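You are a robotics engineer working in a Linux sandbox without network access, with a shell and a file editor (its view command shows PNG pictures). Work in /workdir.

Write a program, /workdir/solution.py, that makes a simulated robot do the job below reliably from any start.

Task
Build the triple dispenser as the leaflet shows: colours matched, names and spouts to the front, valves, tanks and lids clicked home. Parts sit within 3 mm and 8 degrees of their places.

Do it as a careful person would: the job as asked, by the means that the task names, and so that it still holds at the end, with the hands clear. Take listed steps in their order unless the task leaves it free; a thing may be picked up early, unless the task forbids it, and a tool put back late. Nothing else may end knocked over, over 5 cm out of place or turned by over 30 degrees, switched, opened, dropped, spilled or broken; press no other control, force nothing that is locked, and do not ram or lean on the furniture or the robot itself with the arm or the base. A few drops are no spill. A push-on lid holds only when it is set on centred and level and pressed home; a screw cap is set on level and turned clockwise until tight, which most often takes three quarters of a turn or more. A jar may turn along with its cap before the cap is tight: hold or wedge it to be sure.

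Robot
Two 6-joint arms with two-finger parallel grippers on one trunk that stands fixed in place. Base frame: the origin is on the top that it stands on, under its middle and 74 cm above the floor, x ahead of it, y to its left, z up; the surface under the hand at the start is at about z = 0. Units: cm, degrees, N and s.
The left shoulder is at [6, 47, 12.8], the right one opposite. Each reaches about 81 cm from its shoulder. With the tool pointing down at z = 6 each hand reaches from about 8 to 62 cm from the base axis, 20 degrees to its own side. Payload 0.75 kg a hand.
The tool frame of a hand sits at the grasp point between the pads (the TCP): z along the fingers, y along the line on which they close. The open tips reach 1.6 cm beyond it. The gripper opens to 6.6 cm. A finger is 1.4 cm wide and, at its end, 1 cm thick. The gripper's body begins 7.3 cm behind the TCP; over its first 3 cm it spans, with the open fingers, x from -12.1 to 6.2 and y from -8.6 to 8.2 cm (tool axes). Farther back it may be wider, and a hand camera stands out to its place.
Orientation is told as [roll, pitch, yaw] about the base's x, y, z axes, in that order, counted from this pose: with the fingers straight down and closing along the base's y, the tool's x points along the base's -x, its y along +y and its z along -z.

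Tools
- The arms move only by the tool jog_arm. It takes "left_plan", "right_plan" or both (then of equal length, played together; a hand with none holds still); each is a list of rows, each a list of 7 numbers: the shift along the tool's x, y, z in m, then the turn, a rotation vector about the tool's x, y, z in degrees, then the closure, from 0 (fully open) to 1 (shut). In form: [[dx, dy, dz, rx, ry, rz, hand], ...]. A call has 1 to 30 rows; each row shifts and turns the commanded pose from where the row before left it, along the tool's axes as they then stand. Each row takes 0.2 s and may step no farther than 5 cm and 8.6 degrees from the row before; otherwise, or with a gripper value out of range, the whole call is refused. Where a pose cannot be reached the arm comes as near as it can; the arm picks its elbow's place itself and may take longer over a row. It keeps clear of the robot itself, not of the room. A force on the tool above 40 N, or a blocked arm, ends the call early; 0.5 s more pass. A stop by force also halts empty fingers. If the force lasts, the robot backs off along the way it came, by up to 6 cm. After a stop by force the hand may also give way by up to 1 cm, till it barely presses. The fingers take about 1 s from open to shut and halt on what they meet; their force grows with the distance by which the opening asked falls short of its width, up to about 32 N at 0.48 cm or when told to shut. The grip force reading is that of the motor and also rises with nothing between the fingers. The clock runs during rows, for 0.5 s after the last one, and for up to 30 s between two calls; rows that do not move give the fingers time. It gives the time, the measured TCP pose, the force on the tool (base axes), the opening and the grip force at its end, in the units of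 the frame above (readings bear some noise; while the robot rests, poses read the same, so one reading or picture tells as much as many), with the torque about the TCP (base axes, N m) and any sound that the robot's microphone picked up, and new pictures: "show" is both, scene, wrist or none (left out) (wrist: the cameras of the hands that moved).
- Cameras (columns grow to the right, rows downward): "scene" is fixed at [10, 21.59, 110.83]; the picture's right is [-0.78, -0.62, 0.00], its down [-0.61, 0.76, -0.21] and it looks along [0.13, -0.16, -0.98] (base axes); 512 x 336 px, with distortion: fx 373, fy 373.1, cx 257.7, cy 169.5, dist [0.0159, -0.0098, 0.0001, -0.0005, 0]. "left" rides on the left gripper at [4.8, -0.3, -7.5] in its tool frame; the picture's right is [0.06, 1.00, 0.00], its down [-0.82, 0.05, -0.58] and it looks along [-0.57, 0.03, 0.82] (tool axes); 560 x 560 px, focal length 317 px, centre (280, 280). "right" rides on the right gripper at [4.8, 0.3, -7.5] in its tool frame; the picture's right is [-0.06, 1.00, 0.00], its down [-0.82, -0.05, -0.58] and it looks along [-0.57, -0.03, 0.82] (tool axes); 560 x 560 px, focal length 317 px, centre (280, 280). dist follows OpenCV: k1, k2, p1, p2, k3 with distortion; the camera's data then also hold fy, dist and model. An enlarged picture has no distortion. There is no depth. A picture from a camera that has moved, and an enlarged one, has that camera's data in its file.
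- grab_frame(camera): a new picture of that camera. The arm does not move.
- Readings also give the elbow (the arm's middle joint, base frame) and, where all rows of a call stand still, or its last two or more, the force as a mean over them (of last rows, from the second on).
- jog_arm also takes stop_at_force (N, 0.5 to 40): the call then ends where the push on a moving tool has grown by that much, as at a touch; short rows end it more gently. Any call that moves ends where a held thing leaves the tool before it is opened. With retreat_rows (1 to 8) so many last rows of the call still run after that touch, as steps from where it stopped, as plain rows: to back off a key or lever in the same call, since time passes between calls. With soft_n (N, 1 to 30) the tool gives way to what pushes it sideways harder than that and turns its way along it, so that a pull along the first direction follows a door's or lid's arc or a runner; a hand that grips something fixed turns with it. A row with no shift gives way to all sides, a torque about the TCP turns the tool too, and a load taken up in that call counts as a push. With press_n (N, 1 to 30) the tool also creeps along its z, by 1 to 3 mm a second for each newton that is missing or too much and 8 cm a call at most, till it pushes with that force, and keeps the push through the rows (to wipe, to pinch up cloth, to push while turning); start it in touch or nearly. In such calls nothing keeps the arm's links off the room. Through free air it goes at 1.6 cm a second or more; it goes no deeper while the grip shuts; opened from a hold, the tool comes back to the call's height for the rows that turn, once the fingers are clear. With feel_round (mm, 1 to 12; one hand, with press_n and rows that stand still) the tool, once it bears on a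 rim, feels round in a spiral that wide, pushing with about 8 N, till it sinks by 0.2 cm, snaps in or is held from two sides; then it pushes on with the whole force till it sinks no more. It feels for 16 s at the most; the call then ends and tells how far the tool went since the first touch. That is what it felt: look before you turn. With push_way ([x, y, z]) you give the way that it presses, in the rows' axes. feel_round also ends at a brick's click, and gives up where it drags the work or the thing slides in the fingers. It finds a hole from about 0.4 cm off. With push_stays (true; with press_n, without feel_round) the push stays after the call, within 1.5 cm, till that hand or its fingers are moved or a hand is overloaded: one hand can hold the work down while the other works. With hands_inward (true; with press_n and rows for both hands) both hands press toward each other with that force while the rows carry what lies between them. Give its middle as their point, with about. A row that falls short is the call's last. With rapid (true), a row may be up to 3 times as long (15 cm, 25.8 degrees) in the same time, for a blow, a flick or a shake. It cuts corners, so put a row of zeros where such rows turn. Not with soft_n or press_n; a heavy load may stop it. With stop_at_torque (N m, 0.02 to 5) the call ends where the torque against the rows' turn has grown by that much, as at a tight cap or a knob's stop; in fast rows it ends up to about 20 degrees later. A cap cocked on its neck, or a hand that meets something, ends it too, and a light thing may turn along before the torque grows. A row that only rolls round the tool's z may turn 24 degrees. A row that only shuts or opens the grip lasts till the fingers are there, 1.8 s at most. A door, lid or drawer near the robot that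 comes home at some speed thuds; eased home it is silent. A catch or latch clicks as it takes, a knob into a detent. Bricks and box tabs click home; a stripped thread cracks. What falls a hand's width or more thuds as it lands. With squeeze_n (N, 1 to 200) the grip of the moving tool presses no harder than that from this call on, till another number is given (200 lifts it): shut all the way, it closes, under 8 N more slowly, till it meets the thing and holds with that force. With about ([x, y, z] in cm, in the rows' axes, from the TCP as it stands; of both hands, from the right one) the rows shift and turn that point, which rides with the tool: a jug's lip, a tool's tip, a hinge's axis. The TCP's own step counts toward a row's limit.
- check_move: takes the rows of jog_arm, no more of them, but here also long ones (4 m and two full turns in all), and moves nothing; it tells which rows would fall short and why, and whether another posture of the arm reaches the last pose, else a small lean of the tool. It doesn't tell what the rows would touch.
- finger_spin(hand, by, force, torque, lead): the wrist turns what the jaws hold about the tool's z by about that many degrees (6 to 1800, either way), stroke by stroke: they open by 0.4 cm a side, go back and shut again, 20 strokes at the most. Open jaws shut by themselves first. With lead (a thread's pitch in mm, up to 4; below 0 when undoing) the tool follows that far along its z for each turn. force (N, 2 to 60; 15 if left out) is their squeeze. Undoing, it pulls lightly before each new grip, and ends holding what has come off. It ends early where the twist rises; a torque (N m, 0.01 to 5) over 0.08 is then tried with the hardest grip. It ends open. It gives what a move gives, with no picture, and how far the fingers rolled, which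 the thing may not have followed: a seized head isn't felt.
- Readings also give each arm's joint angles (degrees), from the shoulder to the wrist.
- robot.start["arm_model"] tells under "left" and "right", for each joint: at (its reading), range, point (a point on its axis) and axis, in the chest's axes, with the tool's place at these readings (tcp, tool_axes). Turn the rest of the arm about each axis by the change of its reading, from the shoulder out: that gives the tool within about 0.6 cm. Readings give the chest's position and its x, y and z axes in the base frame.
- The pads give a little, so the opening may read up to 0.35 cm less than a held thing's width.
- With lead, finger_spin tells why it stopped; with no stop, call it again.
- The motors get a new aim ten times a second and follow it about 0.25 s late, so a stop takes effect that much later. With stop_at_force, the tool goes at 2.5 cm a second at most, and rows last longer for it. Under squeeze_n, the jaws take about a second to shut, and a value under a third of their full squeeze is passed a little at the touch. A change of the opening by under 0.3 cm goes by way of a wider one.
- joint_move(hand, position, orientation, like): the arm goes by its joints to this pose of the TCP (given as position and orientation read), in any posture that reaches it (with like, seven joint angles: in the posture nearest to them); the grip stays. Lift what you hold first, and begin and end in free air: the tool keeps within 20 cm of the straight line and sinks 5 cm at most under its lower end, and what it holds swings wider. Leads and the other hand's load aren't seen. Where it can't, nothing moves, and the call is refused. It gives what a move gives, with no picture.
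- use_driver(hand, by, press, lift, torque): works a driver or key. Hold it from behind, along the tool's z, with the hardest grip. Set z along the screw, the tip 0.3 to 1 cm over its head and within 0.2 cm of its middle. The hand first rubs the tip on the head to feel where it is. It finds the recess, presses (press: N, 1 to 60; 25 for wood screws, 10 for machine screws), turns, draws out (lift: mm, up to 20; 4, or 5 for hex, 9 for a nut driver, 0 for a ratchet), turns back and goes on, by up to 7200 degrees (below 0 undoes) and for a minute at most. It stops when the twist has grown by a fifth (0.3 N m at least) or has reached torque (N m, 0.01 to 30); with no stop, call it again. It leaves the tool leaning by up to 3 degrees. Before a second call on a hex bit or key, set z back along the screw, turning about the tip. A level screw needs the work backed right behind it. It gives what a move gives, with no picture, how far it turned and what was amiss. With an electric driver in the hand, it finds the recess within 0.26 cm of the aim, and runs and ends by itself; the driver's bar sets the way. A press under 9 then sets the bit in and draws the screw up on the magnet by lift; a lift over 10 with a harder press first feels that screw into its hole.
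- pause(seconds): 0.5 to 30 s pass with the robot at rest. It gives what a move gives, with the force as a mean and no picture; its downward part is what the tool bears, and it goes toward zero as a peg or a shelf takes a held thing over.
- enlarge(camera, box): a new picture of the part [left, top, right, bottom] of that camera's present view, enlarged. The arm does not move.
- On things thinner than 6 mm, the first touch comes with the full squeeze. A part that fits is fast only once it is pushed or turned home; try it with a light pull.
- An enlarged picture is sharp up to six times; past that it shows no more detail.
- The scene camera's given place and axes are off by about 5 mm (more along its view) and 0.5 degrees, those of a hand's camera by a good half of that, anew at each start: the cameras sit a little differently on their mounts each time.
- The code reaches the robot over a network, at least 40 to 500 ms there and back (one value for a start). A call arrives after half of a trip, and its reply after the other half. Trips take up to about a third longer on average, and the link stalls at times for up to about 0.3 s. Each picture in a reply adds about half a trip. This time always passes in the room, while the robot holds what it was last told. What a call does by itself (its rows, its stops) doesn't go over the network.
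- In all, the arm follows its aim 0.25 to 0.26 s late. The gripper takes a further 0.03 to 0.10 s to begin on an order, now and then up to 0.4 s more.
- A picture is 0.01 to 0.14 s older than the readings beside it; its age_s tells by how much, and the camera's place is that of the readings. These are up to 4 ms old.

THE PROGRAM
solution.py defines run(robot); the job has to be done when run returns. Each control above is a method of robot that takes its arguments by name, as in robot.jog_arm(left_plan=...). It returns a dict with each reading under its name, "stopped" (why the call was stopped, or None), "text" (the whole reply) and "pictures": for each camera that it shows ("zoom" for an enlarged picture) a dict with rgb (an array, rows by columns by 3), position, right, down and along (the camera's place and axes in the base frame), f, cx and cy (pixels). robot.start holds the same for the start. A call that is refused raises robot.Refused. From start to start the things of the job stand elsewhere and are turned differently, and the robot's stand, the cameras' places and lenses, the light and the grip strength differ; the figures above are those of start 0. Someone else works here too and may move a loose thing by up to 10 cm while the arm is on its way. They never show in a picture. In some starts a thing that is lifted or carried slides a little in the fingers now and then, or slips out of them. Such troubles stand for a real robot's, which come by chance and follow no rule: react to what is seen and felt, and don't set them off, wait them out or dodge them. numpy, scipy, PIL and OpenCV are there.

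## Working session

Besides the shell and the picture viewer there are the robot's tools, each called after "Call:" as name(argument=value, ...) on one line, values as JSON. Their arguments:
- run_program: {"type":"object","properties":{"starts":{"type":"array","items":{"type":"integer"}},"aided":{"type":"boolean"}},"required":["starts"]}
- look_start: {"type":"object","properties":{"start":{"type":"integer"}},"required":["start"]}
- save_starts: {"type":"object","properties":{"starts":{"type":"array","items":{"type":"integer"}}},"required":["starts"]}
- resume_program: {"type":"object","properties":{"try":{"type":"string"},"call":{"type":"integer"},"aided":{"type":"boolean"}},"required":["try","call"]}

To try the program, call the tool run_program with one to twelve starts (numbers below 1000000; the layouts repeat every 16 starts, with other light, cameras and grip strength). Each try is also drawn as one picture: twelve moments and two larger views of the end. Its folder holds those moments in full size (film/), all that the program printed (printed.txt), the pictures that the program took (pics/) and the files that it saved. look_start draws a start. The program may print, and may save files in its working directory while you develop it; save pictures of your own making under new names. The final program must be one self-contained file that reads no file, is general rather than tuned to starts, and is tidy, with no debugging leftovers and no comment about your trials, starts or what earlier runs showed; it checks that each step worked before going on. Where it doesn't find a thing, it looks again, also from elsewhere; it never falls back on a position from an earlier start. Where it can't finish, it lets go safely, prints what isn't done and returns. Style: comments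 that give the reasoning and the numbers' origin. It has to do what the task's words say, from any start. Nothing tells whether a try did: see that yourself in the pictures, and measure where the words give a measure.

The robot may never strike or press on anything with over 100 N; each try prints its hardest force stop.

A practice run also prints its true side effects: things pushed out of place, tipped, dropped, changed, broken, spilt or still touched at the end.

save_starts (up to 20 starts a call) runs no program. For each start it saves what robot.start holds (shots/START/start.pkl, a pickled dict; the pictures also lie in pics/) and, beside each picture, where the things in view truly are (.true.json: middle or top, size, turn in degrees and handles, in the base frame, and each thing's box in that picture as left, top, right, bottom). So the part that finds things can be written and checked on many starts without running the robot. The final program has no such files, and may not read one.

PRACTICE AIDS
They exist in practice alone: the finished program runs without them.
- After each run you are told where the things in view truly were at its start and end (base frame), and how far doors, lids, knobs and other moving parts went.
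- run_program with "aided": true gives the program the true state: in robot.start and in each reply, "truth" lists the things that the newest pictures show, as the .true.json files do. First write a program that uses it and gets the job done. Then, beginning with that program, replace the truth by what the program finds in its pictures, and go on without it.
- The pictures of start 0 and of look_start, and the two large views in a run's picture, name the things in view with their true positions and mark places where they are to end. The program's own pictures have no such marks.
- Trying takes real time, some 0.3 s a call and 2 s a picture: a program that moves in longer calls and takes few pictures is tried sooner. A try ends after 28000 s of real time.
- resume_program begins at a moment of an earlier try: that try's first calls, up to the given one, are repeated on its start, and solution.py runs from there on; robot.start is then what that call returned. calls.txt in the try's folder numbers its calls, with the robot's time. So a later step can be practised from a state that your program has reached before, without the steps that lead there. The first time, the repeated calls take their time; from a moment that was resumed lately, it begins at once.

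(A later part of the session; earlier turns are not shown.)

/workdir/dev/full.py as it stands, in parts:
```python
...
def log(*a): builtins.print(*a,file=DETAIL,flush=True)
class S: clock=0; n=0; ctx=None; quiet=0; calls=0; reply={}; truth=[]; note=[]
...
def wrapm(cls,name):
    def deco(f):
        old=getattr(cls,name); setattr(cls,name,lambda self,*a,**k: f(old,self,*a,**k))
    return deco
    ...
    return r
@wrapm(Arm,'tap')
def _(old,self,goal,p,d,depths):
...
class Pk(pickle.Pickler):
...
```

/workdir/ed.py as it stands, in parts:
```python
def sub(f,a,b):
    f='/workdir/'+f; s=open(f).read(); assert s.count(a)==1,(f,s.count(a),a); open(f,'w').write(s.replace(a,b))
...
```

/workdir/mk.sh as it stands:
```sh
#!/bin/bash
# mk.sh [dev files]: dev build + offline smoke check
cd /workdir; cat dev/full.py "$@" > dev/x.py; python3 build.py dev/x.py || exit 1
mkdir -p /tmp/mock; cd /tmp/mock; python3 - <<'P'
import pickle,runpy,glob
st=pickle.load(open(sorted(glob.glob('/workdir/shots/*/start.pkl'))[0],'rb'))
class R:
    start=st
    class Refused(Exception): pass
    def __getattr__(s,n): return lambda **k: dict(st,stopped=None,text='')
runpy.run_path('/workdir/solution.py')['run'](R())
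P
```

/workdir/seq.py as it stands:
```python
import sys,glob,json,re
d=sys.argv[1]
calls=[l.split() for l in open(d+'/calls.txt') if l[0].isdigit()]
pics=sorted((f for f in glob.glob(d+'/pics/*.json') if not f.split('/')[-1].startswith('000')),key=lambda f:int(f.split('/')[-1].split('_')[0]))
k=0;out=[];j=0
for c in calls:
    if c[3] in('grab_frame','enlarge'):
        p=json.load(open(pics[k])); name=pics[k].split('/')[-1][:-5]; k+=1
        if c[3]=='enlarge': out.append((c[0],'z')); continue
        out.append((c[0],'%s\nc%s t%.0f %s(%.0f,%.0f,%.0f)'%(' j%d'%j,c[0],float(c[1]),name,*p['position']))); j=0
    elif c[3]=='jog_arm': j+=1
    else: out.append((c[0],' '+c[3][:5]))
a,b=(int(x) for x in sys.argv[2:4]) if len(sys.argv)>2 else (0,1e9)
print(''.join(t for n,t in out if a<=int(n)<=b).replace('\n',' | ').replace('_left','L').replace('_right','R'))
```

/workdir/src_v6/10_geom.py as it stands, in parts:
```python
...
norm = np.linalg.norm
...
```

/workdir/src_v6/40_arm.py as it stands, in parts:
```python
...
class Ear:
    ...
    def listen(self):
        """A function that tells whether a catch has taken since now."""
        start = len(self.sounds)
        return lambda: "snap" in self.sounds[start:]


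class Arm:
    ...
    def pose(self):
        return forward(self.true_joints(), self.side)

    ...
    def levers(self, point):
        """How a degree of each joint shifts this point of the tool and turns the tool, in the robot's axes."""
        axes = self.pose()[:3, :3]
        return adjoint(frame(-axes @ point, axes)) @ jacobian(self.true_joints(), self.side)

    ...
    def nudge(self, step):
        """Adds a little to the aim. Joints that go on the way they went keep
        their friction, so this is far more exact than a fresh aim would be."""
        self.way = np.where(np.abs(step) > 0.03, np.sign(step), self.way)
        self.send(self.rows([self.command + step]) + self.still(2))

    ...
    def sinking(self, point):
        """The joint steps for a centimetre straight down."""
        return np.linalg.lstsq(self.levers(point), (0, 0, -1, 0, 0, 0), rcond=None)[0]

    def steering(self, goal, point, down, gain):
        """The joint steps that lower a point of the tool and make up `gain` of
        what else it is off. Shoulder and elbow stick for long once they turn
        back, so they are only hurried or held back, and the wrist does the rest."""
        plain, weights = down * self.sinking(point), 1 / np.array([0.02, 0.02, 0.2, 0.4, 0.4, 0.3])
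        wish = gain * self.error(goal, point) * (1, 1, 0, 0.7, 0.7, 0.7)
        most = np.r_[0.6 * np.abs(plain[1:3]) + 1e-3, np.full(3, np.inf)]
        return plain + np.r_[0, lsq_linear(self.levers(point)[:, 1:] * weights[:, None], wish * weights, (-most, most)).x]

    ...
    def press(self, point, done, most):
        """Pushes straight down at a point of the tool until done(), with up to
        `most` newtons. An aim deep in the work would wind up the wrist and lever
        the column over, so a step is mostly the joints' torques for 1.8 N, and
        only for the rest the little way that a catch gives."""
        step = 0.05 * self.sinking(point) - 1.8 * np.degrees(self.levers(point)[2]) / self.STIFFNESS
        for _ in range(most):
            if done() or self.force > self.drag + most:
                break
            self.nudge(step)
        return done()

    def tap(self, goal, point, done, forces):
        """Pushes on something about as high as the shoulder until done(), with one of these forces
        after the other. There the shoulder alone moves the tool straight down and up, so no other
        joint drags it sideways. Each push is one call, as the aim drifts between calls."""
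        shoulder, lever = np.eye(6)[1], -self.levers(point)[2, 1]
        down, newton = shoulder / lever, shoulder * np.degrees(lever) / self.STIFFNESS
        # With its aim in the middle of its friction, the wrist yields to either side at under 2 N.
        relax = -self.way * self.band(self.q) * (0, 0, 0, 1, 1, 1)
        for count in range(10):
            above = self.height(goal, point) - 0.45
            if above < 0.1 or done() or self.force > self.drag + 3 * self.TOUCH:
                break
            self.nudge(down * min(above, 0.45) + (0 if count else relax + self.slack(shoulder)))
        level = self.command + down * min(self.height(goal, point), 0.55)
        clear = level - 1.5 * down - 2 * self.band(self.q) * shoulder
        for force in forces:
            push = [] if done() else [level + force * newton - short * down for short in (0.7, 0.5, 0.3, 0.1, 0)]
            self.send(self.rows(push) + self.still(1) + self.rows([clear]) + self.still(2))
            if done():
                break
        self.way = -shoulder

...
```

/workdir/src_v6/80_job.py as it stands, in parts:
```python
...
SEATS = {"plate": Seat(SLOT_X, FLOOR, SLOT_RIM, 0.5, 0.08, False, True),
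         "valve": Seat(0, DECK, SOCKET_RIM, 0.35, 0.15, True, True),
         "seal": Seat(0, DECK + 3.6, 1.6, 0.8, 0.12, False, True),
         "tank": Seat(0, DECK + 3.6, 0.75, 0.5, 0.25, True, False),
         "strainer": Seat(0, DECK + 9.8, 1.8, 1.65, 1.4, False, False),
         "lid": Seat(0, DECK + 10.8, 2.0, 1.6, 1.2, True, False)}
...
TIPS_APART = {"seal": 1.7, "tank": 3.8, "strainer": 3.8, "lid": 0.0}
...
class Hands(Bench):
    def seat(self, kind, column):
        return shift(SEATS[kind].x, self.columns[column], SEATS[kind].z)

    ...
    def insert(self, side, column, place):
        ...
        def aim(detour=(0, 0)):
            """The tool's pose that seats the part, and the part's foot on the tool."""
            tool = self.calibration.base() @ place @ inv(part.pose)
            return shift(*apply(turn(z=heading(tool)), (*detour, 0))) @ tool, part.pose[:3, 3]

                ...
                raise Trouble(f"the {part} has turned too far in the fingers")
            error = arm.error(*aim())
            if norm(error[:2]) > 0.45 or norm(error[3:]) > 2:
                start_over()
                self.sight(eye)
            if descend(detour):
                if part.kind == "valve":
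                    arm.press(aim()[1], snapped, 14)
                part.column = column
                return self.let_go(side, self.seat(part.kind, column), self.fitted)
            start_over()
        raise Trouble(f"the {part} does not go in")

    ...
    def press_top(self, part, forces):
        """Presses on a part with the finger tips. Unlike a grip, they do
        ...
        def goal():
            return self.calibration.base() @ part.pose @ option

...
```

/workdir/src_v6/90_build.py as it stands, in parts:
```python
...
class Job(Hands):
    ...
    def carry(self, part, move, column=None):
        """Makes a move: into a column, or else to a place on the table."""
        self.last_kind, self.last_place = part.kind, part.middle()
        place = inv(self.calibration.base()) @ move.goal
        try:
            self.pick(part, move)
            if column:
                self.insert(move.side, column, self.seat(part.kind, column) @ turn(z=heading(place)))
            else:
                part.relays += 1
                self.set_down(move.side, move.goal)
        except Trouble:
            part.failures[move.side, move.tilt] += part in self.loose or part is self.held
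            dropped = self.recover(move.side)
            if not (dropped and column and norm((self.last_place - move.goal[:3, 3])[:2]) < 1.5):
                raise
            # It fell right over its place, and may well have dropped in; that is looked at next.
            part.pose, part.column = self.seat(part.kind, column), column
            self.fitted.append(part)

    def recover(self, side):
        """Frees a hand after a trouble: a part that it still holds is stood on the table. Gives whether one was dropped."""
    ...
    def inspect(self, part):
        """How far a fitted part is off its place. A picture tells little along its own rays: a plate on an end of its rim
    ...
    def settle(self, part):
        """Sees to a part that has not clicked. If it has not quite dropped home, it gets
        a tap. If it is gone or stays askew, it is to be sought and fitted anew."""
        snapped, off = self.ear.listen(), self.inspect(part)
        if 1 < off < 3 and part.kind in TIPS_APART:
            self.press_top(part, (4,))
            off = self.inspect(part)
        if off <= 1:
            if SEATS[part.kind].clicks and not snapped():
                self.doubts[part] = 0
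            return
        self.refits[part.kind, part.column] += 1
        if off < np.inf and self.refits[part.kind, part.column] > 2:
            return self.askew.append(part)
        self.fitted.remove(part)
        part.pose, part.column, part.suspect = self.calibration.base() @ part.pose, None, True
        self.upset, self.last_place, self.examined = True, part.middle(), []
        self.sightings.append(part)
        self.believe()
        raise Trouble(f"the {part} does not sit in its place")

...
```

```bash
cd /workdir && awk '/== blue plate/{f=1} f' runs/056_start730010/detail.txt | cut -c1-150 | awk '/== (green|orange)/{exit} 1' | tail -n +16; echo;  awk '/== blue plate.*-> blue/{f=1} f' runs/056_start730009/detail.txt | cut -c1-150 | awk '/== (green|orange)/{exit} 1' | tail -n +18
```

```text
      held moved [ 0.04  0.00 -0.02 -0.02  0.49 -0.09] w 1.27 True
  approach (1.8,) from [ 0.16 -0.24  3.91 -0.87 -0.39  0.32]
    c130 [ 0.15 -0.12  3.34 -0.45 -0.28  0.23] F [ 4.30 12.40  0.50] step [-0.08  0.04  1.31  0.46 -1.70]
    c131 [0.01 0.03 2.60 0.10 0.18 0.08] F [ 4.40 12.10  0.50] step [-0.00  0.05  1.40  0.36 -1.62]
    c132 [-0.04 -0.05  1.77  0.13  0.17  0.03] F [ 4.50 12.20  0.10] step [-0.00  0.13  1.29  0.01 -1.41]
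      fit 35 base True c133 166 0.97 [-0.02 -0.05  0.10 -0.13  0.10 -0.02] [0.02 0.02 0.06]
      fit 36 held c133 133 0.85 [ 0.00 -0.02  0.04 -0.64  0.02 -0.03] [0.01 0.02 0.02]
      held moved [-0.00 -0.00 -0.04 -0.02  0.64  0.03] w 1.27 True
  lower [0.70 0.37 0.60] from [-0.11 -0.06  1.74 -0.56  0.26  0.04] drag 0.5
    c134 [ 0.05 -0.00  1.65 -0.39 -0.09 -0.04] F [ 3.80 10.80  0.60] step [-0.00  0.05  0.64 -0.10 -0.90]
    c135 [ 0.04 -0.02  1.44 -0.28 -0.10 -0.06] F [ 3.80 10.60  0.30] step [-0.00  0.05  0.64  0.09 -0.72]
    c136 [ 0.11  0.11  1.41  0.02 -0.21 -0.09] F [3.00 8.40 0.60] step [-0.00  0.05  0.62  0.09 -0.75]
    c137 [ 0.09  0.04  1.02 -0.07 -0.21 -0.10] F [3.30 9.10 0.70] step [ 0.00  0.05  0.62  0.11 -0.51]
    c138 [-0.06  0.03  0.77  0.06  0.17 -0.24] F [3.30 8.80 0.50] step [-0.00  0.05  0.52  0.12 -0.52]
  lower [0.08 0.40] from [-0.06  0.03  0.77  0.06  0.17 -0.24] drag 0.5
    c139 [-0.04  0.02  0.52  0.18  0.17 -0.15] F [3.00 8.20 1.20] step [-0.00  0.17  0.45  0.01 -0.62]
    c140 [ 0.02  0.14  0.53  0.47  0.05 -0.18] F [1.00 3.40 0.90] step [-0.00  0.18  0.43  0.01 -0.61]
    c141 [ 0.03  0.17  0.42  0.67 -0.06 -0.21] F [2.60 4.90 7.40] step [-0.00  0.18  0.43  0.01 -0.61]
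    c142 [ 0.03  0.16  0.42  0.68 -0.06 -0.21] F [0.80 1.80 2.70] step [ 0.00 -0.14 -0.31 -0.01  0.45]
  blocked
  press 12
    c143 [ 0.03  0.12  0.38  0.68 -0.07 -0.32] F [3.60 5.60 7.30] step [-0.00  0.21  0.18 -0.01 -0.03]
    c144 [ 0.04  0.13  0.33  0.56 -0.36 -0.28] F [-1.20 -3.80  0.20] step [-0.00  0.21  0.18 -0.01 -0.03]
    c145 [ 0.01  0.13  0.31  0.59 -0.24  0.04] F [-0.10 -2.10  0.90] step [-0.00  0.21  0.18 -0.01 -0.03]
    c146 [ 0.01  0.03  0.13  0.39 -0.23  0.04] F [1.60 4.60 8.50] step [-0.00  0.21  0.18 -0.01 -0.03]
  pressed True
  lower [0.08 0.40] from [ 0.01  0.03  0.13  0.39 -0.23  0.04] drag 0.5
DONE b.pla r-8 wedge1
      fit 37 base True c149 164 0.95 [-0.03 -0.02 -0.02 -0.09  0.16  0.04] [0.02 0.02 0.04]
      fit 38 seated plate inf c149 24 0.54 [ 0.04 -0.04 -0.07  1.10  2.37  1.45] [0.08 0.09 0.12]
      fit 39 base True c152 287 0.96 [-0.02  0.03 -0.02  0.03  0.03  0.03] [0.02 0.01 0.02]
      coverage 0.89
      fit 40 seated plate -0.13 c152 27 0.96 [ 0.03 -0.03  0.00  0.21  1.02 -0.10] [0.09 0.07 0.09]
      fit 41 base True c155 284 0.96 [-0.00  0.02 -0.08  0.20  0.15 -0.04] [0.02 0.02 0.02]
      coverage 0.91
      fit 42 seated plate -0.14 c155 22 1.00 [ 0.01 -0.02  0.08 -0.02  0.77  0.44] [0.09 0.06 0.17]
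LINES g.pla r-16; o.pla r0 wedge1; b.pla r-8 wedge1 seat=inf

    c158 [ 0.05 -0.07  2.68 -0.10 -0.34 -0.14] F [ 0.20 -0.50  2.60] step [ 0.00  1.06  0.75  0.08 -1.70]
    c159 [ 0.08 -0.12  1.84 -0.13 -0.30 -0.20] F [ 0.30 -0.90  3.00] step [ 0.00  1.05  0.83 -0.00 -1.73]
      fit 43 base True c160 171 0.98 [-0.01 -0.00 -0.02  0.15  0.04 -0.04] [0.01 0.01 0.07]
      fit 44 held c160 163 0.82 [0.00 0.00 0.02 0.15 0.01 0.08] [0.02 0.01 0.02]
      held moved [-0.00  0.00 -0.02  0.00  0.15 -0.08] w 1.29 True
  lower [0.70 0.37 0.60] from [-0.04 -0.09  1.87  0.00 -0.28 -0.10] drag 3.0
    c161 [ 0.11 -0.03  1.53  0.09 -0.27  0.04] F [ 0.40 -0.80  2.50] step [ 0.00  0.46  0.34  0.16 -0.73]
    c162 [ 0.09  0.00  1.13  0.07 -0.24  0.01] F [ 0.40 -0.90  2.20] step [-0.00  0.41  0.40 -0.14 -0.77]
    c163 [-0.04 -0.01  0.69  0.15  0.18 -0.02] F [ 0.20 -0.30  2.10] step [-0.00  0.46  0.34 -0.14 -0.76]
  lower [0.08 0.40] from [-0.04 -0.01  0.69  0.15  0.18 -0.02] drag 3.0
    c164 [ 0.07 -0.00  0.35 -0.05  0.10 -0.15] F [ 1.00 -0.80  3.80] step [ 0.00  0.54  0.32 -0.00 -0.86]
    c165 [ 0.06  0.01  0.06 -0.07  0.12 -0.17] F [ 1.70 -1.20  2.80] step [ 0.00  0.37  0.21 -0.00 -0.58]
DONE b.pla l0 
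      fit 45 base True c168 264 0.89 [-0.01  0.04 -0.08  0.18  0.10  0.04] [0.01 0.01 0.03]
      coverage 1.00
      fit 46 seated plate -0.27 c168 9 0.89 [-0.00  0.00 -0.05  0.06 -0.20 -0.06] [0.08 0.09 0.17]
      fit 47 base True c171 242 0.95 [-0.04 -0.04 -0.06 -0.10  0.26 -0.09] [0.02 0.03 0.02]
      coverage 0.89
      fit 48 seated plate -0.19 c171 28 0.96 [-0.00  0.01  0.02 -0.14  0.43 -0.15] [0.08 0.07 0.10]
LINES o.pla r0 x2; g.pla l0; b.pla r0 relay; b.pla l0
```

```bash
cd /workdir && for r in 037 038 041 042 043 046 049 050 051 052; do n=$(ls -d runs/${r}_* 2>/dev/null | wc -l); s=$(cat runs/${r}_*/detail.txt 2>/dev/null | grep HEARD | grep -o snap | wc -l); p=$(cat runs/${r}_*/detail.txt 2>/dev/null | grep HEARD | grep -o pop | wc -l); u=$(cat runs/${r}_*/detail.txt 2>/dev/null| grep '^LINES' | grep -o UNHEARD | wc -l); echo $r starts $n snaps $s pops $p unheard $u; done; cat runs/0[45]*/detail.txt | grep HEARD | sed 's/ c[0-9]*$//' | sort | uniq -c | sort -rn | head -20; grep -h '^LINES' runs/0[45]*/detail.txt | tr ';' '\n' | grep UNHEARD
```

```text
037 starts 2 snaps 22 pops 4 unheard 0
038 starts 8 snaps 98 pops 37 unheard 0
041 starts 2 snaps 23 pops 5 unheard 0
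042 starts 1 snaps 11 pops 5 unheard 0
043 starts 10 snaps 98 pops 17 unheard 0
046 starts 2 snaps 21 pops 3 unheard 0
049 starts 2 snaps 9 pops 4 unheard 0
050 starts 12 snaps 39 pops 5 unheard 0
051 starts 12 snaps 132 pops 24 unheard 0
052 starts 12 snaps 106 pops 11 unheard 0
    398    HEARD snap
     62    HEARD thud
     51    HEARD snap, pop
     29    HEARD pop
      2    HEARD snap, snap
      1 SECURED o.val l0 DROP:travel seat=inf | PINCHv UNHEARD
      1    HEARD thud, thud
```

```bash
cd /workdir && grep -h '^LINES' runs/051*/detail.txt runs/052*/detail.txt runs/043*/detail.txt runs/046*/detail.txt | tr ';' '\n' | grep -E 'pop' | sed -E 's/^ ?[a-z]\.//; s/ [lr]-?[0-9]+//; s/ x[0-9]//; s/\. ?//g' | sort | uniq -c | sort -rn | head -40
```

```text
     16 tan | TOPt snap, pop PINCHv snap
     14 lid | TOPl snap, pop PINCHv snap
      1 tan wedge1 | TOPt snap, pop PINCHv snap
      1 tan pop | TOPt snap, snap 
      1  str pop | PINCHv snap
      1  sea pop | PINCHv snap
      1  sea pop wedge1 | PINCHv snap
```

```bash
cd /workdir && cat > e.py <<'E'
from ed import *
sub('40_arm.py','''        step = 0.05 * self.sinking(point) - 1.8 * np.degrees(self.levers(point)[2]) / self.STIFFNESS
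''','''        step = 0.05 * self.sinking(point) + 1.8 * self.bearing(point)
''')
sub('40_arm.py','''    def steering(self''','''    def bearing(self, point):
        """The steps of the aim that make a blocked tool push down with one more newton."""
        return -np.degrees(self.levers(point)[2]) / self.STIFFNESS

    def steering(self''')
sub('40_arm.py','''    def tap(self''','''    def ease(self, point):
        """Takes back most of a hard push. Friction keeps the joints where
        they are, but the hand no longer drops onto the work as it lets go."""
        if self.force > self.drag + 3 * self.TOUCH:
            self.nudge((self.drag + self.TOUCH - self.force) * self.bearing(point))

    def tap(self''')
sub('80_job.py','''                part.column = column
                return self.let_go''','''                arm.ease(aim()[1])
                part.column = column
                return self.let_go''')
sub('90_build.py','''            dropped = self.recover(move.side)
            if not (dropped and column and norm((self.last_place - move.goal[:3, 3])[:2]) < 1.5):
                raise
            # It fell right over its place, and may well have dropped in; that is looked at next.
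            part.pose, part.column = self.seat(part.kind, column), column
            self.fitted.append(part)
''','''            if self.recover(move.side) and column and norm((self.last_place - move.goal[:3, 3])[:2]) < 1.5:
                # It fell right over its place, and may well have dropped in.
                part.pose, part.column = self.seat(part.kind, column), column
                self.fitted.append(part)
            # A part that has been left in its place, in whatever way, is looked at next.
            if part not in self.fitted:
                raise
''')
E
cat ed.py; python3 e.py && python3 build.py && cat src/50_eye.py
```

```text
def sub(f,a,b):
    f='/workdir/'+f; s=open(f).read(); assert s.count(a)==1,(f,s.count(a),a); open(f,'w').write(s.replace(a,b))
def between(f,a,b,new):
    f='/workdir/'+f; s=open(f).read(); assert s.count(a)==1,(f,s.count(a),a); i=s.index(a); j=s.index(b,i) if b else len(s); open(f,'w').write(s[:i]+new+s[j:])Traceback (most recent call last):
  File "/workdir/e.py", line 2, in <module>
    sub('40_arm.py','''        step = 0.05 * self.sinking(point) - 1.8 * np.degrees(self.levers(point)[2]) / self.STIFFNESS
    ~~~^^^^^^^^^^^^^^^^^^^^^^^^^^^^^^^^^^^^^^^^^^^^^^^^^^^^^^^^^^^^^^^^^^^^^^^^^^^^^^^^^^^^^^^^^^^^^^^^^^^^^^^^^^^^^^^^^^^^
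    ''','''        step = 0.05 * self.sinking(point) + 1.8 * self.bearing(point)
    ^^^^^^^^^^^^^^^^^^^^^^^^^^^^^^^^^^^^^^^^^^^^^^^^^^^^^^^^^^^^^^^^^^^^^^^^^^^^
    ''')
    ^^^^
  File "/workdir/ed.py", line 2, in sub
    f='/workdir/'+f; s=open(f).read(); assert s.count(a)==1,(f,s.count(a),a); open(f,'w').write(s.replace(a,b))
                       ~~~~^^^
FileNotFoundError: [Errno 2] No such file or directory: '/workdir/40_arm.py'
```

```bash
cd /workdir && sed -i "s/sub('\([0-9]\)/sub('src\/\1/" e.py && python3 e.py && python3 build.py && diff solution.py solution_v6.py | wc -l && cat src/50_eye.py
```

```text
32


# ---------------------------------------------------------------------------
# The hand cameras, tied to the calibration.
# ---------------------------------------------------------------------------

# What no model of a fixed thing gets right: shifts and turns of its fit.
MODEL_ERROR = spread(0.025, 0.025, 0.04, 0.15, 0.15, 0.08)


class Eye:
    """The camera on an arm's hand, with its latest picture."""

    def __init__(self, arm):
        self.arm, self.calibration = arm, arm.calibration
        picture = arm.robot.start["pictures"][arm.side]
        # The fingers fill the sides of a picture from row 205 down.
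        self.white, self.tints = table_colour(picture["rgb"][:200].reshape(-1, 3)), []
        self.view = View(picture, self.white)
        self.find_mount()

    def receive(self, reply, name):
        picture = reply["pictures"][name]
        self.arm.ear.hear(reply)
        self.arm.is_read_at(picture_pose(picture) @ inv(self.arm.nominal_mount))
        return picture

    def look(self):
        picture = self.receive(self.arm.robot.grab_frame(camera=self.arm.side), self.arm.side)
        self.balance(picture)
        self.view = View(picture, self.white)
        return self.view

    def balance(self, picture):
        """Exposure and cast differ from camera to camera, so colours are told relative to
        the table's. That is learnt from high views of the stretch before the leaflet."""
        camera = self.arm.camera()
        pixels = np.stack(np.meshgrid(np.arange(0, 560, 6), np.arange(0, 200, 6)), -1).reshape(-1, 2)
        rays = self.view.rays(pixels) @ camera[:3, :3].T
        ground = camera[:2, 3] + rays[:, :2] * camera[2, 3] / np.maximum(-rays[:, 2:], 0.01)
        columns, rows = pixels[(np.abs(ground - (28, 0)) < (18, 55)).all(1)].T
        if camera[2, 3] > 24 and len(rows) > len(pixels) / 2:
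            self.tints.append(table_colour(picture["rgb"][rows, columns]))
            self.white = np.median(self.tints, 0)

    def zoom(self, point, radius):
        """An enlarged view of a ball round a point."""
        seen = apply(inv(self.arm.camera()), point)
        half = np.clip(self.view.f * radius / max(seen[2], 1), self.view.size[0] / 12, self.view.size[0] / 2 - 1)
        middle = np.clip(self.view.pixels(seen), half, self.view.size - half)
        box = [int(round(value)) for value in (*(middle - half), *(middle + half))]
        return View(self.receive(self.arm.robot.enlarge(camera=self.arm.side, box=box), "zoom"), self.white)

    def find_mount(self):
        """The fingers' outline tells how the camera really sits on the hand."""
        rows = Calibration.MOUNT[self.arm.side]

        def expect():
            slopes = np.zeros((6, 40))
            slopes[:, rows] = -adjoint(self.arm.mount())
            return inv(self.arm.mount()), slopes

        pose, slopes = expect()
        fit = Fit(self.view, finger_solids(self.arm.opening), pose, slopes @ self.calibration.cov @ slopes.T,
                  reaches=(30, 22, 12, 6, 3, 3), step=3)
        if fit.support > 0.8:
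            self.calibration.update(expect, fit, spread(0.02, 0.02, 0.03, 0.05, 0.05, 0.05))

    def fingers(self, margin=0.12):
        return [(solid, inv(self.arm.mount())) for solid in finger_solids(self.arm.opening, margin)]

    def scene(self, things):
        """These things as (solid, pose) in the camera's axes."""
        to_camera = inv(self.arm.camera())
        return [(solid, to_camera @ thing.pose) for thing in things for solid in thing.solids]

    def carried(self, part):
        """The same for a part in this hand, whose pose is in the tool's axes."""
        return [(solid, inv(self.arm.mount()) @ part.pose) for solid in part.solids] if part else []

    def expectation(self, pose, on_base):
        """A function that predicts where the camera sees a pose, given in the
        dispenser's axes or the robot's, and how that depends on the calibration."""
        side = self.arm.side

        def expect():
            slopes = np.zeros((6, 40))
            world = self.calibration.base() @ pose if on_base else pose
            if on_base:
                slopes[:, Calibration.BASE] = adjoint(inv(world) @ frame(self.calibration.state[:3]))[:, [0, 1, 2, 5]]
            joints = -adjoint(inv(world) @ self.arm.pose()) @ jacobian(self.arm.true_joints(), side)
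            slopes[:, Calibration.OFFSETS[side]] = slopes[:, Calibration.PLAY[side]] = joints
            slopes[:, Calibration.MOUNT[side]] = -adjoint(inv(world) @ self.arm.camera())
            return inv(self.arm.camera()) @ world, slopes

        return expect

    def fit(self, solids, expect, own, others, view=None):
        """Fits solids near where they are expected, searching as far as that is in doubt."""
        view = view or self.view
        pose, slopes = expect()
        cov = 2 * slopes @ self.calibration.cov @ slopes.T + own
        corners = np.concatenate([solid.corners for solid in solids if solid.colour])
        seen = apply(pose, corners)
        corners = corners[view.inside(view.pixels(seen), -40) & (seen[:, 2] > 1)]
        changes = np.linalg.cholesky(cov).T
        moved = np.array([(view.pixels(apply(pose @ twist(change), corners)) - view.pixels(apply(pose, corners))).ravel()
                          for change in changes])
        reach = int(np.clip(2.5 * norm(moved) / max(len(corners), 1) ** 0.5, 5, 60))

        def fit_from(start):
            return Fit(view, solids, start, cov, others, reaches=(min(reach, 14), min(reach, 8), 5, 3, 3))

        fit = fit_from(view.align(solids, pose, others, reach)[0] if reach > 9 else pose)
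        if fit.support < 0.7 and reach > 40 and fit.seen > 60:
            # So far off, a large thing is not only shifted but warped. It is sought
            # again from a grid of starts along the two ways that are most in doubt.
            ways = np.linalg.svd(moved, full_matrices=False)[0].T[:2] @ changes
            starts = [view.align(solids, pose @ twist(steps @ ways), others, 24)
                      for steps in itertools.product(np.arange(-1.8, 1.9, 0.6), repeat=2)]
            starts.sort(key=lambda start: -start[1])
            fit = max([fit] + [fit_from(start) for start, _ in starts[:4]], key=lambda fit: fit.hits)
        return fit

    def find_dispenser(self):
        """Searches the picture, redrawn as from above, for the three coloured
        pairs of rims. Gives a score (near 3 for a clear view), pose and colour order."""
        per_cm, best = 2.5, (0.0, None, None)
        steps = np.arange(-34, 34, 1 / per_cm)
        across = np.abs(np.arange(-10, 11)) / per_cm
        for yaw in range(-24, 25, 4):
            ahead = shift(34, 0, 0) @ turn(z=yaw)
            columns = dict.fromkeys(COLOURS, 0.0)
            for x, z, (a, b) in ((0, DECK + SOCKET_RIM, (2.5, 2.5)), (SLOT_X, FLOOR + SLOT_RIM, (0.9, 2.9))):
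                grid = np.stack(np.meshgrid(steps + x, steps, [z], indexing="ij"), -1)[:, :, 0]
                pixels = self.view.pixels(apply(inv(self.arm.camera()) @ ahead, grid))
                above = self.view.sample(pixels)
                off_rim = np.maximum(across[:, None] - a, across - b)
                near, far = np.exp(-(off_rim / 0.4) ** 2), np.exp(-off_rim ** 2)
                for colour in COLOURS:
                    like = likeness(above, colour).clip(0, 1) * self.view.inside(pixels)
                    rim = cv2.filter2D(like, -1, near / near.sum() - far / far.sum())
                    columns[colour] = columns[colour] + np.sqrt(cv2.dilate(rim, None).clip(0))
            for order in itertools.permutations(COLOURS):
                total = sum(np.roll(columns[colour], round(k * PITCH * per_cm), 1) for colour, k in zip(order, (-1, 0, 1)))
                _, score, _, (j, i) = cv2.minMaxLoc(cv2.GaussianBlur(total, (0, 0), 1))
                if score > best[0]:
                    best = score, ahead @ shift(steps[i], steps[j]), order
        return best

    def leaflet_scores(self, poses):
        """For each pose, how much whiter the picture is inside the sheet's edges than outside."""
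        across, up = np.linspace(-20, 20, 24), np.linspace(1, 20, 8)
        white = likeness(cv2.GaussianBlur(self.view.image, (0, 0), 1), "white").clip(0, 1.2)
        white[self.view.mask(self.fingers(0.4))] = np.nan
        sides = []
        for inset in (0.6, -0.6):
            edge = [(inset, y, 0) for y in across] + [(x, y, 0) for x in up for y in both(21 - inset)]
            edge = np.c_[apply(turn(y=-60), edge), np.ones(len(edge))]
            pixels = self.view.pixels((edge @ (inv(self.arm.camera()) @ poses).transpose(0, 2, 1))[..., :3])
            columns, rows = np.moveaxis(np.round(pixels).astype(int).clip(0, self.view.size - 1), -1, 0)
            sides.append(np.where(self.view.inside(pixels), white[rows, columns], np.nan))
        return np.nansum((sides[0] - sides[1]).clip(-0.4, 0.4), 1)

    def spot(self, known):
        """The loose parts in the picture. `known` things are looked past."""
        view, camera = self.view, self.arm.camera()
        others = self.scene(known) + self.fingers()
        rays = view.rays(np.stack(np.meshgrid(*map(np.arange, view.size)), -1)) @ camera[:3, :3].T
        ground = camera[:3, 3] + rays * (camera[2, 3] - 2) / np.maximum(-rays[..., 2:], 0.01)
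        # Past 60 degrees from the vertical, things hide each other and their places are too unsure.
        free = (-rays[..., 2] > 0.5 * norm(rays, axis=2)) & (np.abs(ground[..., :2] - (38, 0)) < (36, 70)).all(2)
        free &= ~view.mask(others, grow=2)
        smooth, found = cv2.GaussianBlur(view.image, (0, 0), 1), []
        for colour in (*COLOURS, "black", "white"):
            like = likeness(smooth, colour)
            if colour == "white":
                like = like - cv2.morphologyEx(like, cv2.MORPH_OPEN, np.ones((25, 25), np.uint8))
            patches = (like > (0.55 if colour == "black" else 0.25)) & free
            for contour in cv2.findContours(patches.astype(np.uint8), cv2.RETR_EXTERNAL, cv2.CHAIN_APPROX_NONE)[0]:
                contour = contour if colour in COLOURS else cv2.convexHull(contour)
                if cv2.contourArea(contour) > 50:
                    blob = (cv2.drawContours(np.zeros(free.shape, np.uint8), [contour], 0, 1, -1) > 0) & free
                    match = blob.sum() > 50 and self.identify(blob, colour, float(np.median(like[blob])), free, others)
                    if match:
                        found.append(match)
                        free &= ~view.mask(self.scene([match]))
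        return found

    def strays(self, part, known):
        """Where patches lie that have about a part's colour and size and are none of the `known` things, the likeliest first."""
        view, camera, others, found = self.view, self.arm.camera(), self.scene(known) + self.fingers(0.5), []
        shows = patches(view, part.colour, others) > 0
        shows = cv2.morphologyEx(shows.astype(np.uint8), cv2.MORPH_OPEN, np.ones((3, 3), np.uint8))
        _, _, sizes, middles = cv2.connectedComponentsWithStats(shows)
        size = np.ptp(whole_solids(part.kind, part.colour)[0].corners, axis=0)
        for area, middle, depth in zip(sizes[1:, cv2.CC_STAT_AREA], middles[1:], view.cast(others, middles[1:])[1]):
            ray = camera[:3, :3] @ view.rays(middle)
            depth = min(depth, camera[2, 3] / max(-ray[2], 0.01)) - size.min() / 2
            share, point = area * (depth / view.f) ** 2 / (size.prod() / size.min()), camera[:3, 3] + depth * ray
            # The robot's own dark feet and pole are left out.
            on_table = (np.abs(point - (36, 0, 8)) < (36, 75, 10)).all() and norm(point[:2]) > 9
            if 0.25 < share < 3 and depth > 12 and on_table and norm(np.abs(point[:2]) - SHOULDERS["left"][:2]) > 12:
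                found.append((abs(np.log(share)), point))
        return [point for _, point in sorted(found, key=lambda stray: stray[0])]

    def identify(self, blob, colour, depth_of_colour, free, others):
        """Tries each kind of part on a patch of colour. Gives the part that fits best, if any does."""
        view, camera, best = self.view, self.arm.camera(), (0, None)
        # The table shows through a tank, which leaves it little more than half the colour.
        kinds = ["tank"] * (depth_of_colour < 0.9) + ["plate", "valve", "lid"] * (depth_of_colour > 0.6)
        kinds = {"white": ["strainer"], "black": ["seal"]}.get(colour, kinds)
        target = np.argwhere(blob).mean(0)[::-1]

        def on_table(pixel, height):
            ray = camera[:3, :3] @ view.rays(pixel)
            return (camera[:3, 3] - ray * (camera[2, 3] - height) / ray[2]) * (1, 1, 0)

        for kind in kinds:
            guesses = []
            for yaw in range(0, {"plate": 180, "valve": 90}.get(kind, 1), 15):
                part = Thing(kind, colour, turn(z=yaw))
                height = part.middle()[2]
                part.pose[:3, 3] = on_table(target, height)
                for _ in range(3):
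                    shape = view.mask(self.scene([part])[:1]) & free
                    moments = cv2.moments(shape.astype(np.uint8))
                    middle = np.array([moments["m10"], moments["m01"]]) / moments["m00"] if shape.any() else target
                    part.pose[:3, 3] += on_table(target, height) - on_table(middle, height)
                guesses.append(((shape & blob).sum() / (shape | blob).sum(), part))
            overlap, part = max(guesses, key=lambda guess: guess[0])
            if overlap > 0.5:
                fit = self.fit(part.solids, self.expectation(part.pose, False), spread(0.4, 0.4, 0.05, 0.3, 0.3, 8), others)
                part.pose, part.evidence = camera @ fit.pose, fit.hits * fit.support * overlap ** 2
                score = overlap + fit.support
                if fit.support > 0.6 and fit.hits > 6 and score > best[0]:
                    best = score, part
        return best[1]

    def read_front(self, part, others):
        """Looks closely for a plate's name or a valve's spout. If the picture
        tells, turns the part's pose so that they face its front and returns True."""
        if part.kind == "plate" and abs(self.facing(part)) < 0.33:
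            return False
        view = self.zoom(part.middle(), 6)
        others = self.scene(others) + self.fingers()
        fit = self.fit(part.solids, self.expectation(part.pose, False), spread(0.15, 0.15, 0.05, 0.3, 0.3, 3), others, view)
        if fit.support < 0.6:
            return False

        def visible(points, pose):
            """The pixels of those of the points that nothing hides."""
            seen = apply(pose, points)
            pixels = view.pixels(seen)
            depth = view.cast([(solid, pose) for solid in part.solids[:2]] + others, pixels)[1]
            return pixels[view.inside(pixels) & (depth > seen[:, 2] - 0.1)]

        if part.kind == "plate":
            away = 0 if self.facing(part) > 0 else 180
            grid = [(-0.7, y, z) for y in np.linspace(-1.6, 1.6, 50) for z in np.linspace(1.1, 1.9, 12)]
            pixels = visible(grid, fit.pose @ turn(z=away))
            if len(pixels) < len(grid) / 2:
                return False
            # White letters lift the colour's weakest channel well above that of the bare face.
            weakest = view.sample(pixels[:, None]).min(2)
            lettered = (weakest > 1.5 * np.percentile(weakest, 20) + 0.03).mean()
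            if 0.03 < lettered < 0.1:
                return False
            yaw = away if lettered >= 0.1 else away + 180
        else:
            # Polished metal mirrors light and dark in streaks, where the table is even.
            light = np.log(cv2.GaussianBlur(view.image.mean(2), (0, 0), 1.5) + 0.1)
            streaks = np.hypot(*np.gradient(light)) * view.f / fit.pose[2, 3]
            grid = [(x, y, 1.5) for x in np.linspace(-4.6, -3, 16) for y in np.linspace(-0.4, 0.4, 7)]
            shares = []
            for yaw in range(0, 360, 90):
                columns, rows = visible(grid, fit.pose @ turn(z=yaw)).astype(int).T
                shares.append((streaks[rows, columns] > 1.0).mean() if len(rows) > 25 else np.nan)
            shares = np.array(shares)
            if (shares > 0.35).sum() != 1 or (shares > 0.2).sum() != 1:
                return False
            yaw = 90 * np.nanargmax(shares)
        part.pose, part.front_known = part.pose @ turn(z=yaw), True
        return True

    def facing(self, part):
        """The cosine between a part's front and the way to the camera."""
        way = self.arm.camera()[:3, 3] - part.middle()
        return -part.pose[:3, 0] @ way / norm(way)
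```

```bash
cd /workdir && cat > e.py <<'E'
from ed import *
sub('src/90_build.py','''        snapped, off = self.ear.listen(), self.inspect(part)
        if 1 < off < 3 and part.kind in TIPS_APART:
            self.press_top(part, (4,))
            off = self.inspect(part)
        if off <= 1:
            if SEATS[part.kind].clicks and not snapped():
                self.doubts[part] = 0
            return
''','''        if SEATS[part.kind].clicks:
            self.doubts[part] = 0
        snapped, off = self.ear.listen(), self.inspect(part)
        if 1 < off < 3 and part.kind in TIPS_APART:
            self.press_top(part, (4,))
            off = self.inspect(part)
        if snapped() or off > 1:
            self.doubts.pop(part, None)
        if off <= 1:
            return
''')
sub('dev/full.py','''@wrapm(Arm,'tap')''','''@wrapm(Arm,'ease')
def _(old,self,p):
    f=self.force; old(self,p)
    if f!=self.force: log('  eased',f,self.force); S.note.append('ease%.0f>%.0f'%(f,self.force))
@wrapm(Bench,'cross')
def _(old,self,side,goal):
    try: old(self,side,goal)
    except Trouble as e:
        if 'clear way' in str(e):
            log('NOWAY',side,self.arms[side].pose()[:3,3],goal[:3,3],self.held)
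            with open('noway_%d.pkl'%S.calls,'wb') as f: Pk(f).dump((self,side,goal))
        raise
@wrapm(Arm,'tap')''')
E
python3 e.py && ./mk.sh; python3 seq.py runs/054_start4002 0 330 | cut -c1-3000
```

```text
CRASH KeyError('zoom')

owed 0 cpu 9
 j2 | c3 t6 004L(21,10,33) j1 | c5 t10 006L(27,14,32) j1 | c7 t13 009L(17,19,28) j1 | c9 t17 011L(27,18,26) j1 | c11 t21 014L(24,14,25) j1 | c13 t24 016L(13,26,36)zzz j1 | c18 t30 022L(25,26,36)z j1 | c21 t35 026L(29,26,31)z j1 | c24 t40 030L(36,40,33) j1 | c26 t42 032L(27,40,38)z j1 | c29 t47 036L(15,34,37) j2 | c32 t57 040R(16,1,24) j1 | c34 t63 043R(25,-0,21) j1 | c36 t65 045R(24,-4,27) j1 | c38 t69 048R(13,-1,35) j1 | c40 t74 050R(24,-4,35) j1 | c42 t78 053R(29,-4,31) j1 | c44 t82 055R(35,-40,34) j1 | c46 t85 058R(27,-40,38) j1 | c48 t89 060R(15,-34,37)z j2 | c52 t98 066L(38,5,18) j1 | c54 t101 068L(38,5,14) j8 | c63 t112 079L(38,5,14) j1 | c65 t118 081L(22,12,15) j2 | c68 t121 085L(22,11,15)z j10 | c80 t135 099L(21,11,14) j1 | c82 t140 101L(10,13,17) j0 | c83 t140 102L(10,13,17) j2 | c86 t155 106L(43,1,19) j1 | c88 t158 109L(43,1,15) j9 | c98 t171 120L(43,0,15) j1 | c100 t176 122L(22,26,16)z j12 | c114 t193 138L(22,26,16) j1 | c116 t198 141L(11,30,17) j0 | c117 t198 142L(11,30,17) j1 | c119 t204 144L(10,-9,17) j1 | c121 t207 146L(11,-8,13) j7 | c129 t217 155L(11,-8,13) j1 | c131 t222 158L(22,9,14)z j12 | c145 t240 173L(22,9,14) j1 | c147 t246 175L(10,22,17) j0 | c148 t246 176L(10,22,17) check check j1 | c152 t252 181L(24,57,19) j1 | c154 t254 183L(23,57,14) j7 | c162 t264 191L(24,57,14) j1 | c164 t269 194L(27,23,17)z check j11 | c178 t288 209L(18,43,19) check j1 | c181 t292 212L(19,43,14) j8 | c190 t302 222L(19,43,14) j1 | c192 t307 224L(27,6,16)z j11 | c205 t326 238L(14,32,19) check j1 | c208 t329 241L(14,32,14) j7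 | c216 t339 250L(14,32,14) j1 | c218 t343 252L(27,15,17)z j12 | c232 t364 267L(53,43,17) j1 | c234 t369 269L(43,58,19) j1 | c236 t371 272L(43,58,13) j7 | c244 t381 280L(43,58,13) j1 | c246 t386 282L(28,27,21)z j12 | c260 t403 297L(28,26,20) j1 | c262 t410 299L(55,55,18) j1 | c264 t412 301L(55,55,13) j7 | c272 t422 310L(55,55,13) j1 | c274 t429 312L(29,10,20)z j12 | c288 t446 327L(29,11,20) j1 | c290 t451 329L(43,31,19) j1 | c292 t454 331L(44,32,13) j8 | c301 t464 341L(44,32,13) j1 | c303 t468 343L(29,19,21)z j12 | c317 t485 358L(29,19,20) j1 | c319 t490 360L(34,31,20) j1 | c321 t493 362L(35,31,18) pause
```

Call:
run_program(starts=[4002,201])

```text
start 4002: the program ran to its end; ended at 1008 s after 663 calls; force stops 0; side effects: none; picture: runs/057_start4002/film.png
truly, at the start (base frame, cm): name plate middle [41.2, 0.3, 1.2], turned -171.0 degrees; rubber seal middle [59.3, 54.8, 0.5], turned 147.0 degrees; strainer middle [50.4, -15.5, 1.5], turned -110.0 degrees; name plate middle [16.5, -9.5, 1.2], turned 164.0 degrees; rubber seal middle [47.3, 29.0, 0.5], turned -23.0 degrees; strainer middle [44.7, -25.7, 1.5], turned -166.0 degrees; name plate middle [42.3, 5.5, 1.2], turned 2.0 degrees; strainer middle [47.7, -7.2, 1.5], turned 91.0 degrees; dosing valve middle [26.6, 56.5, 2.6], turned -108.0 degrees; dispenser tank middle [34.0, 42.4, 4.0], turned -87.0 degrees; tank lid middle [25.7, -23.2, 1.2], turned -142.0 degrees; dosing valve middle [17.6, 32.8, 2.6], turned -79.0 degrees; dispenser tank middle [48.1, 44.1, 4.0], turned -105.0 degrees; tank lid middle [26.4, -5.5, 1.2], turned -80.0 degrees; dosing valve middle [21.9, 43.6, 2.6], turned -81.0 degrees; dispenser tank middle [38.9, 29.4, 4.0], turned -120.0 degrees
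truly, at the end (base frame, cm): name plate middle [22.3, 23.5, 1.8], turned -90.0 degrees; name plate middle [22.3, 15.0, 1.8], turned -90.0 degrees; rubber seal middle [31.5, 6.5, 6.9], turned -45.0 degrees; name plate middle [22.3, 6.5, 1.8], turned -90.0 degrees; dosing valve middle [30.2, 23.5, 5.4], turned -90.0 degrees; dispenser tank middle [31.5, 23.5, 10.4], turned -124.0 degrees; tank lid middle [31.5, 23.5, 14.8], turned -61.0 degrees; dosing valve middle [30.2, 15.0, 5.4], turned -90.0 degrees; dispenser tank middle [31.5, 15.0, 10.4], turned -164.0 degrees; tank lid middle [31.5, 15.0, 14.8], turned -59.0 degrees; dosing valve middle [30.2, 6.5, 5.4], turned -90.0 degrees; dispenser tank middle [31.5, 6.5, 10.4], turned -156.0 degrees; tank lid middle [31.5, 6.5, 14.8], turned -83.0 degrees
base [31.74 15.21 -0.09  0.36] n 18 least 10 fronts? 0 t 88.5
The dispenser is built.
o.pla l0 wedge0 ease15>6; !pla c85 ; <there is no clear way.>; g.pla l-8 x2 wedge1; b.lid l0 | TOPl snap, pop . PINCHv snap
owed 0 cpu 124

start 201: the program ran to its end; ended at 1333 s after 760 calls; force stops 0; side effects: none; picture: runs/057_start201/film.png
truly, at the start (base frame, cm): name plate middle [12.8, -19.1, 1.2], turned 150.0 degrees; rubber seal middle [25.1, 43.2, 0.5], turned -89.0 degrees; strainer middle [23.0, -6.3, 1.5], turned 94.0 degrees; name plate middle [14.9, 11.2, 1.2], turned 158.0 degrees; rubber seal middle [37.8, 20.8, 0.5], turned -171.0 degrees; strainer middle [25.0, -24.3, 1.5], turned 62.0 degrees; name plate middle [51.0, -26.4, 1.2], turned 9.0 degrees; rubber seal middle [53.1, 44.7, 0.5], turned -74.0 degrees; strainer middle [42.0, 10.0, 1.5], turned -102.0 degrees; dosing valve middle [28.5, 54.3, 2.6], turned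 157.0 degrees; dispenser tank middle [52.1, 38.6, 4.0], turned -4.0 degrees; tank lid middle [41.5, -30.6, 1.2], turned -176.0 degrees; dosing valve middle [17.6, 36.0, 2.6], turned -80.0 degrees; dispenser tank middle [40.4, 49.9, 4.0], turned -109.0 degrees; tank lid middle [41.0, -4.8, 1.2], turned -107.0 degrees; dosing valve middle [28.2, 36.2, 2.6], turned -57.0 degrees
truly, at the end (base frame, cm): name plate middle [22.3, 23.5, 1.8], turned -90.0 degrees; name plate middle [22.3, 15.0, 1.8], turned -90.0 degrees; name plate middle [22.3, 6.5, 1.8], turned -90.0 degrees; rubber seal middle [31.5, 6.5, 6.9], turned 133.0 degrees; dosing valve middle [30.2, 23.5, 5.4], turned -90.0 degrees; dispenser tank middle [31.5, 23.5, 10.4], turned -26.0 degrees; tank lid middle [31.5, 23.5, 14.8], turned -75.0 degrees; dosing valve middle [30.2, 15.0, 5.4], turned -90.0 degrees; dispenser tank middle [31.5, 15.0, 10.4], turned -168.0 degrees; tank lid middle [31.5, 15.0, 14.8], turned -87.0 degrees; dosing valve middle [30.2, 6.5, 5.4], turned -90.0 degrees; dispenser tank middle [31.5, 6.5, 10.4], turned -158.0 degrees; tank lid middle [31.5, 6.5, 14.8], turned -41.0 degrees
base [31.52 15.05 -0.09 -0.00] n 18 least 17 fronts? 0 t 104.3
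The dispenser is built.
o.pla r0 wedge1; sea l0 wedge1; o.tan l0 | TOPt . snap, pop . PINCHv snap; !str c555 ; <strainer is not where it was.>; g.lid l-16 | TOPl snap, pop . PINCHv snap; b.lid l0 | TOPl snap, pop . PINCHv snap
owed 0 cpu 147
```

```bash
cd /workdir; ls runs/057_start4002/*.pkl | grep -v state; grep -n -B3 -A6 NOWAY runs/057_start4002/detail.txt | cut -c1-170; echo; awk '/== orange plate/{f=1} f' runs/057_start4002/detail.txt | awk '/^DONE/{print; exit} 1' | tail -26 | cut -c1-150
```

```text
runs/057_start4002/noway_84.pkl
74-      fit 18 seated plate -0.21 c84 26 1.00 [-0.00  0.00 -0.04  0.08  0.47 -0.01] [0.09 0.07 0.10]
75-
76-== green plate [17.04 -9.41] left tilt 0 cost 1.5 -> green t143 c84 [-62.63  11.32 115.12   0.00  53.56  26.84]
77:NOWAY left [17.73  9.42 13.37] [17.05 -9.42 11.55] None
78-TROUBLE there is no clear way []
79-PRINT Trying again: there is no clear way.
80-
81-== blue plate [41.70  0.57] left tilt 16 cost 1.6 -> blue t150 c85 [-60.52   8.37 121.01   8.47  64.95  24.40]
82-      fit 19 table c87 50 1.00 [ 0.00  0.00 -0.17 -0.08  0.13 -0.02] [0.02 0.03 0.12]
83-      fit 20 table c89 64 1.00 [ 0.01  0.00 -0.07 -0.03  0.04 -0.05] [0.02 0.02 0.07]

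      fit 12 held c64 59 0.80 [-0.00 -0.00  0.01 -0.17 -0.09  0.08] [0.01 0.02 0.03]
      held moved [ 0.00 -0.00 -0.01 -0.09 -0.17 -0.08] w 1.26 True
  approach (1.8,) from [ 0.22  0.25  4.25 -0.41 -0.63 -0.03]
    c65 [-0.03  0.16  3.39 -0.06 -0.02  0.09] F [ 0.50 -0.30  1.70] step [ 0.02  0.94  0.29 -0.62 -1.07]
    c66 [ 0.03  0.03  2.54 -0.17 -0.03  0.00] F [-0.10 -0.80  2.30] step [ 0.00  0.85  0.31 -0.07 -1.13]
    c67 [ 0.06 -0.06  1.95 -0.18 -0.03  0.01] F [ 0.60 -0.80  2.00] step [ 0.00  0.69  0.46 -0.07 -1.06]
      fit 13 base True c68 145 0.94 [-0.02  0.03  0.03  0.13  0.07  0.00] [0.02 0.03 0.06]
      fit 14 held c68 174 0.79 [ 0.01  0.01  0.01  0.25  0.06 -0.10] [0.01 0.01 0.02]
      held moved [ 0.00  0.01 -0.01  0.06  0.25  0.11] w 1.26 True
  lower [0.70 0.37 0.60] from [ 0.09 -0.06  1.93  0.06 -0.07 -0.11] drag 2.3
    c69 [-0.02  0.02  1.58  0.13  0.05 -0.11] F [ 0.80 -0.80  2.20] step [-0.00  0.21  0.44 -0.10 -0.67]
    c70 [-0.04 -0.04  1.17  0.12  0.05 -0.11] F [ 0.60 -1.00  2.10] step [ 0.00  0.31  0.30  0.02 -0.66]
    c71 [-0.07  0.06  0.76  0.22  0.04 -0.21] F [ 0.30 -0.70  2.00] step [ 0.00  0.27  0.35  0.08 -0.68]
  lower [0.08 0.40] from [-0.07  0.06  0.76  0.22  0.04 -0.21] drag 2.3
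    c72 [-0.06  0.04  0.41  0.11  0.04 -0.20] F [ 0.90 -1.10  2.10] step [-0.00  0.36  0.27  0.00 -0.63]
    c73 [-0.07  0.00  0.28  0.01  0.04 -0.20] F [ 0.40  0.00 10.40] step [ 0.00  0.30  0.22  0.00 -0.52]
    c74 [-0.07  0.00  0.28  0.00 -0.06 -0.20] F [ 0.40 -0.80  8.80] step [ 0.00 -0.19 -0.13 -0.00  0.32]
  blocked
  press 12
    c75 [-0.07 -0.00  0.27 -0.10 -0.06 -0.20] F [ 0.60 -1.70 13.90] step [-0.00  0.19  0.13  0.00 -0.08]
    c76 [-0.07 -0.00  0.27 -0.30 -0.16 -0.20] F [ 0.50 -0.60 13.00] step [-0.00  0.19  0.13  0.00 -0.08]
    c77 [-0.07 -0.00  0.27 -0.30 -0.16 -0.20] F [ 0.50 -2.30 15.20] step [-0.00  0.19  0.13  0.00 -0.08]
  pressed False
    c78 [-0.06 -0.01  0.28 -0.31 -0.16 -0.20] F [-1.60  2.90  6.20] step [-0.00 -0.81 -0.58 -0.00 -0.02]
  eased 15.24 6.24
DONE o.pla l0 wedge0 ease15>6
```

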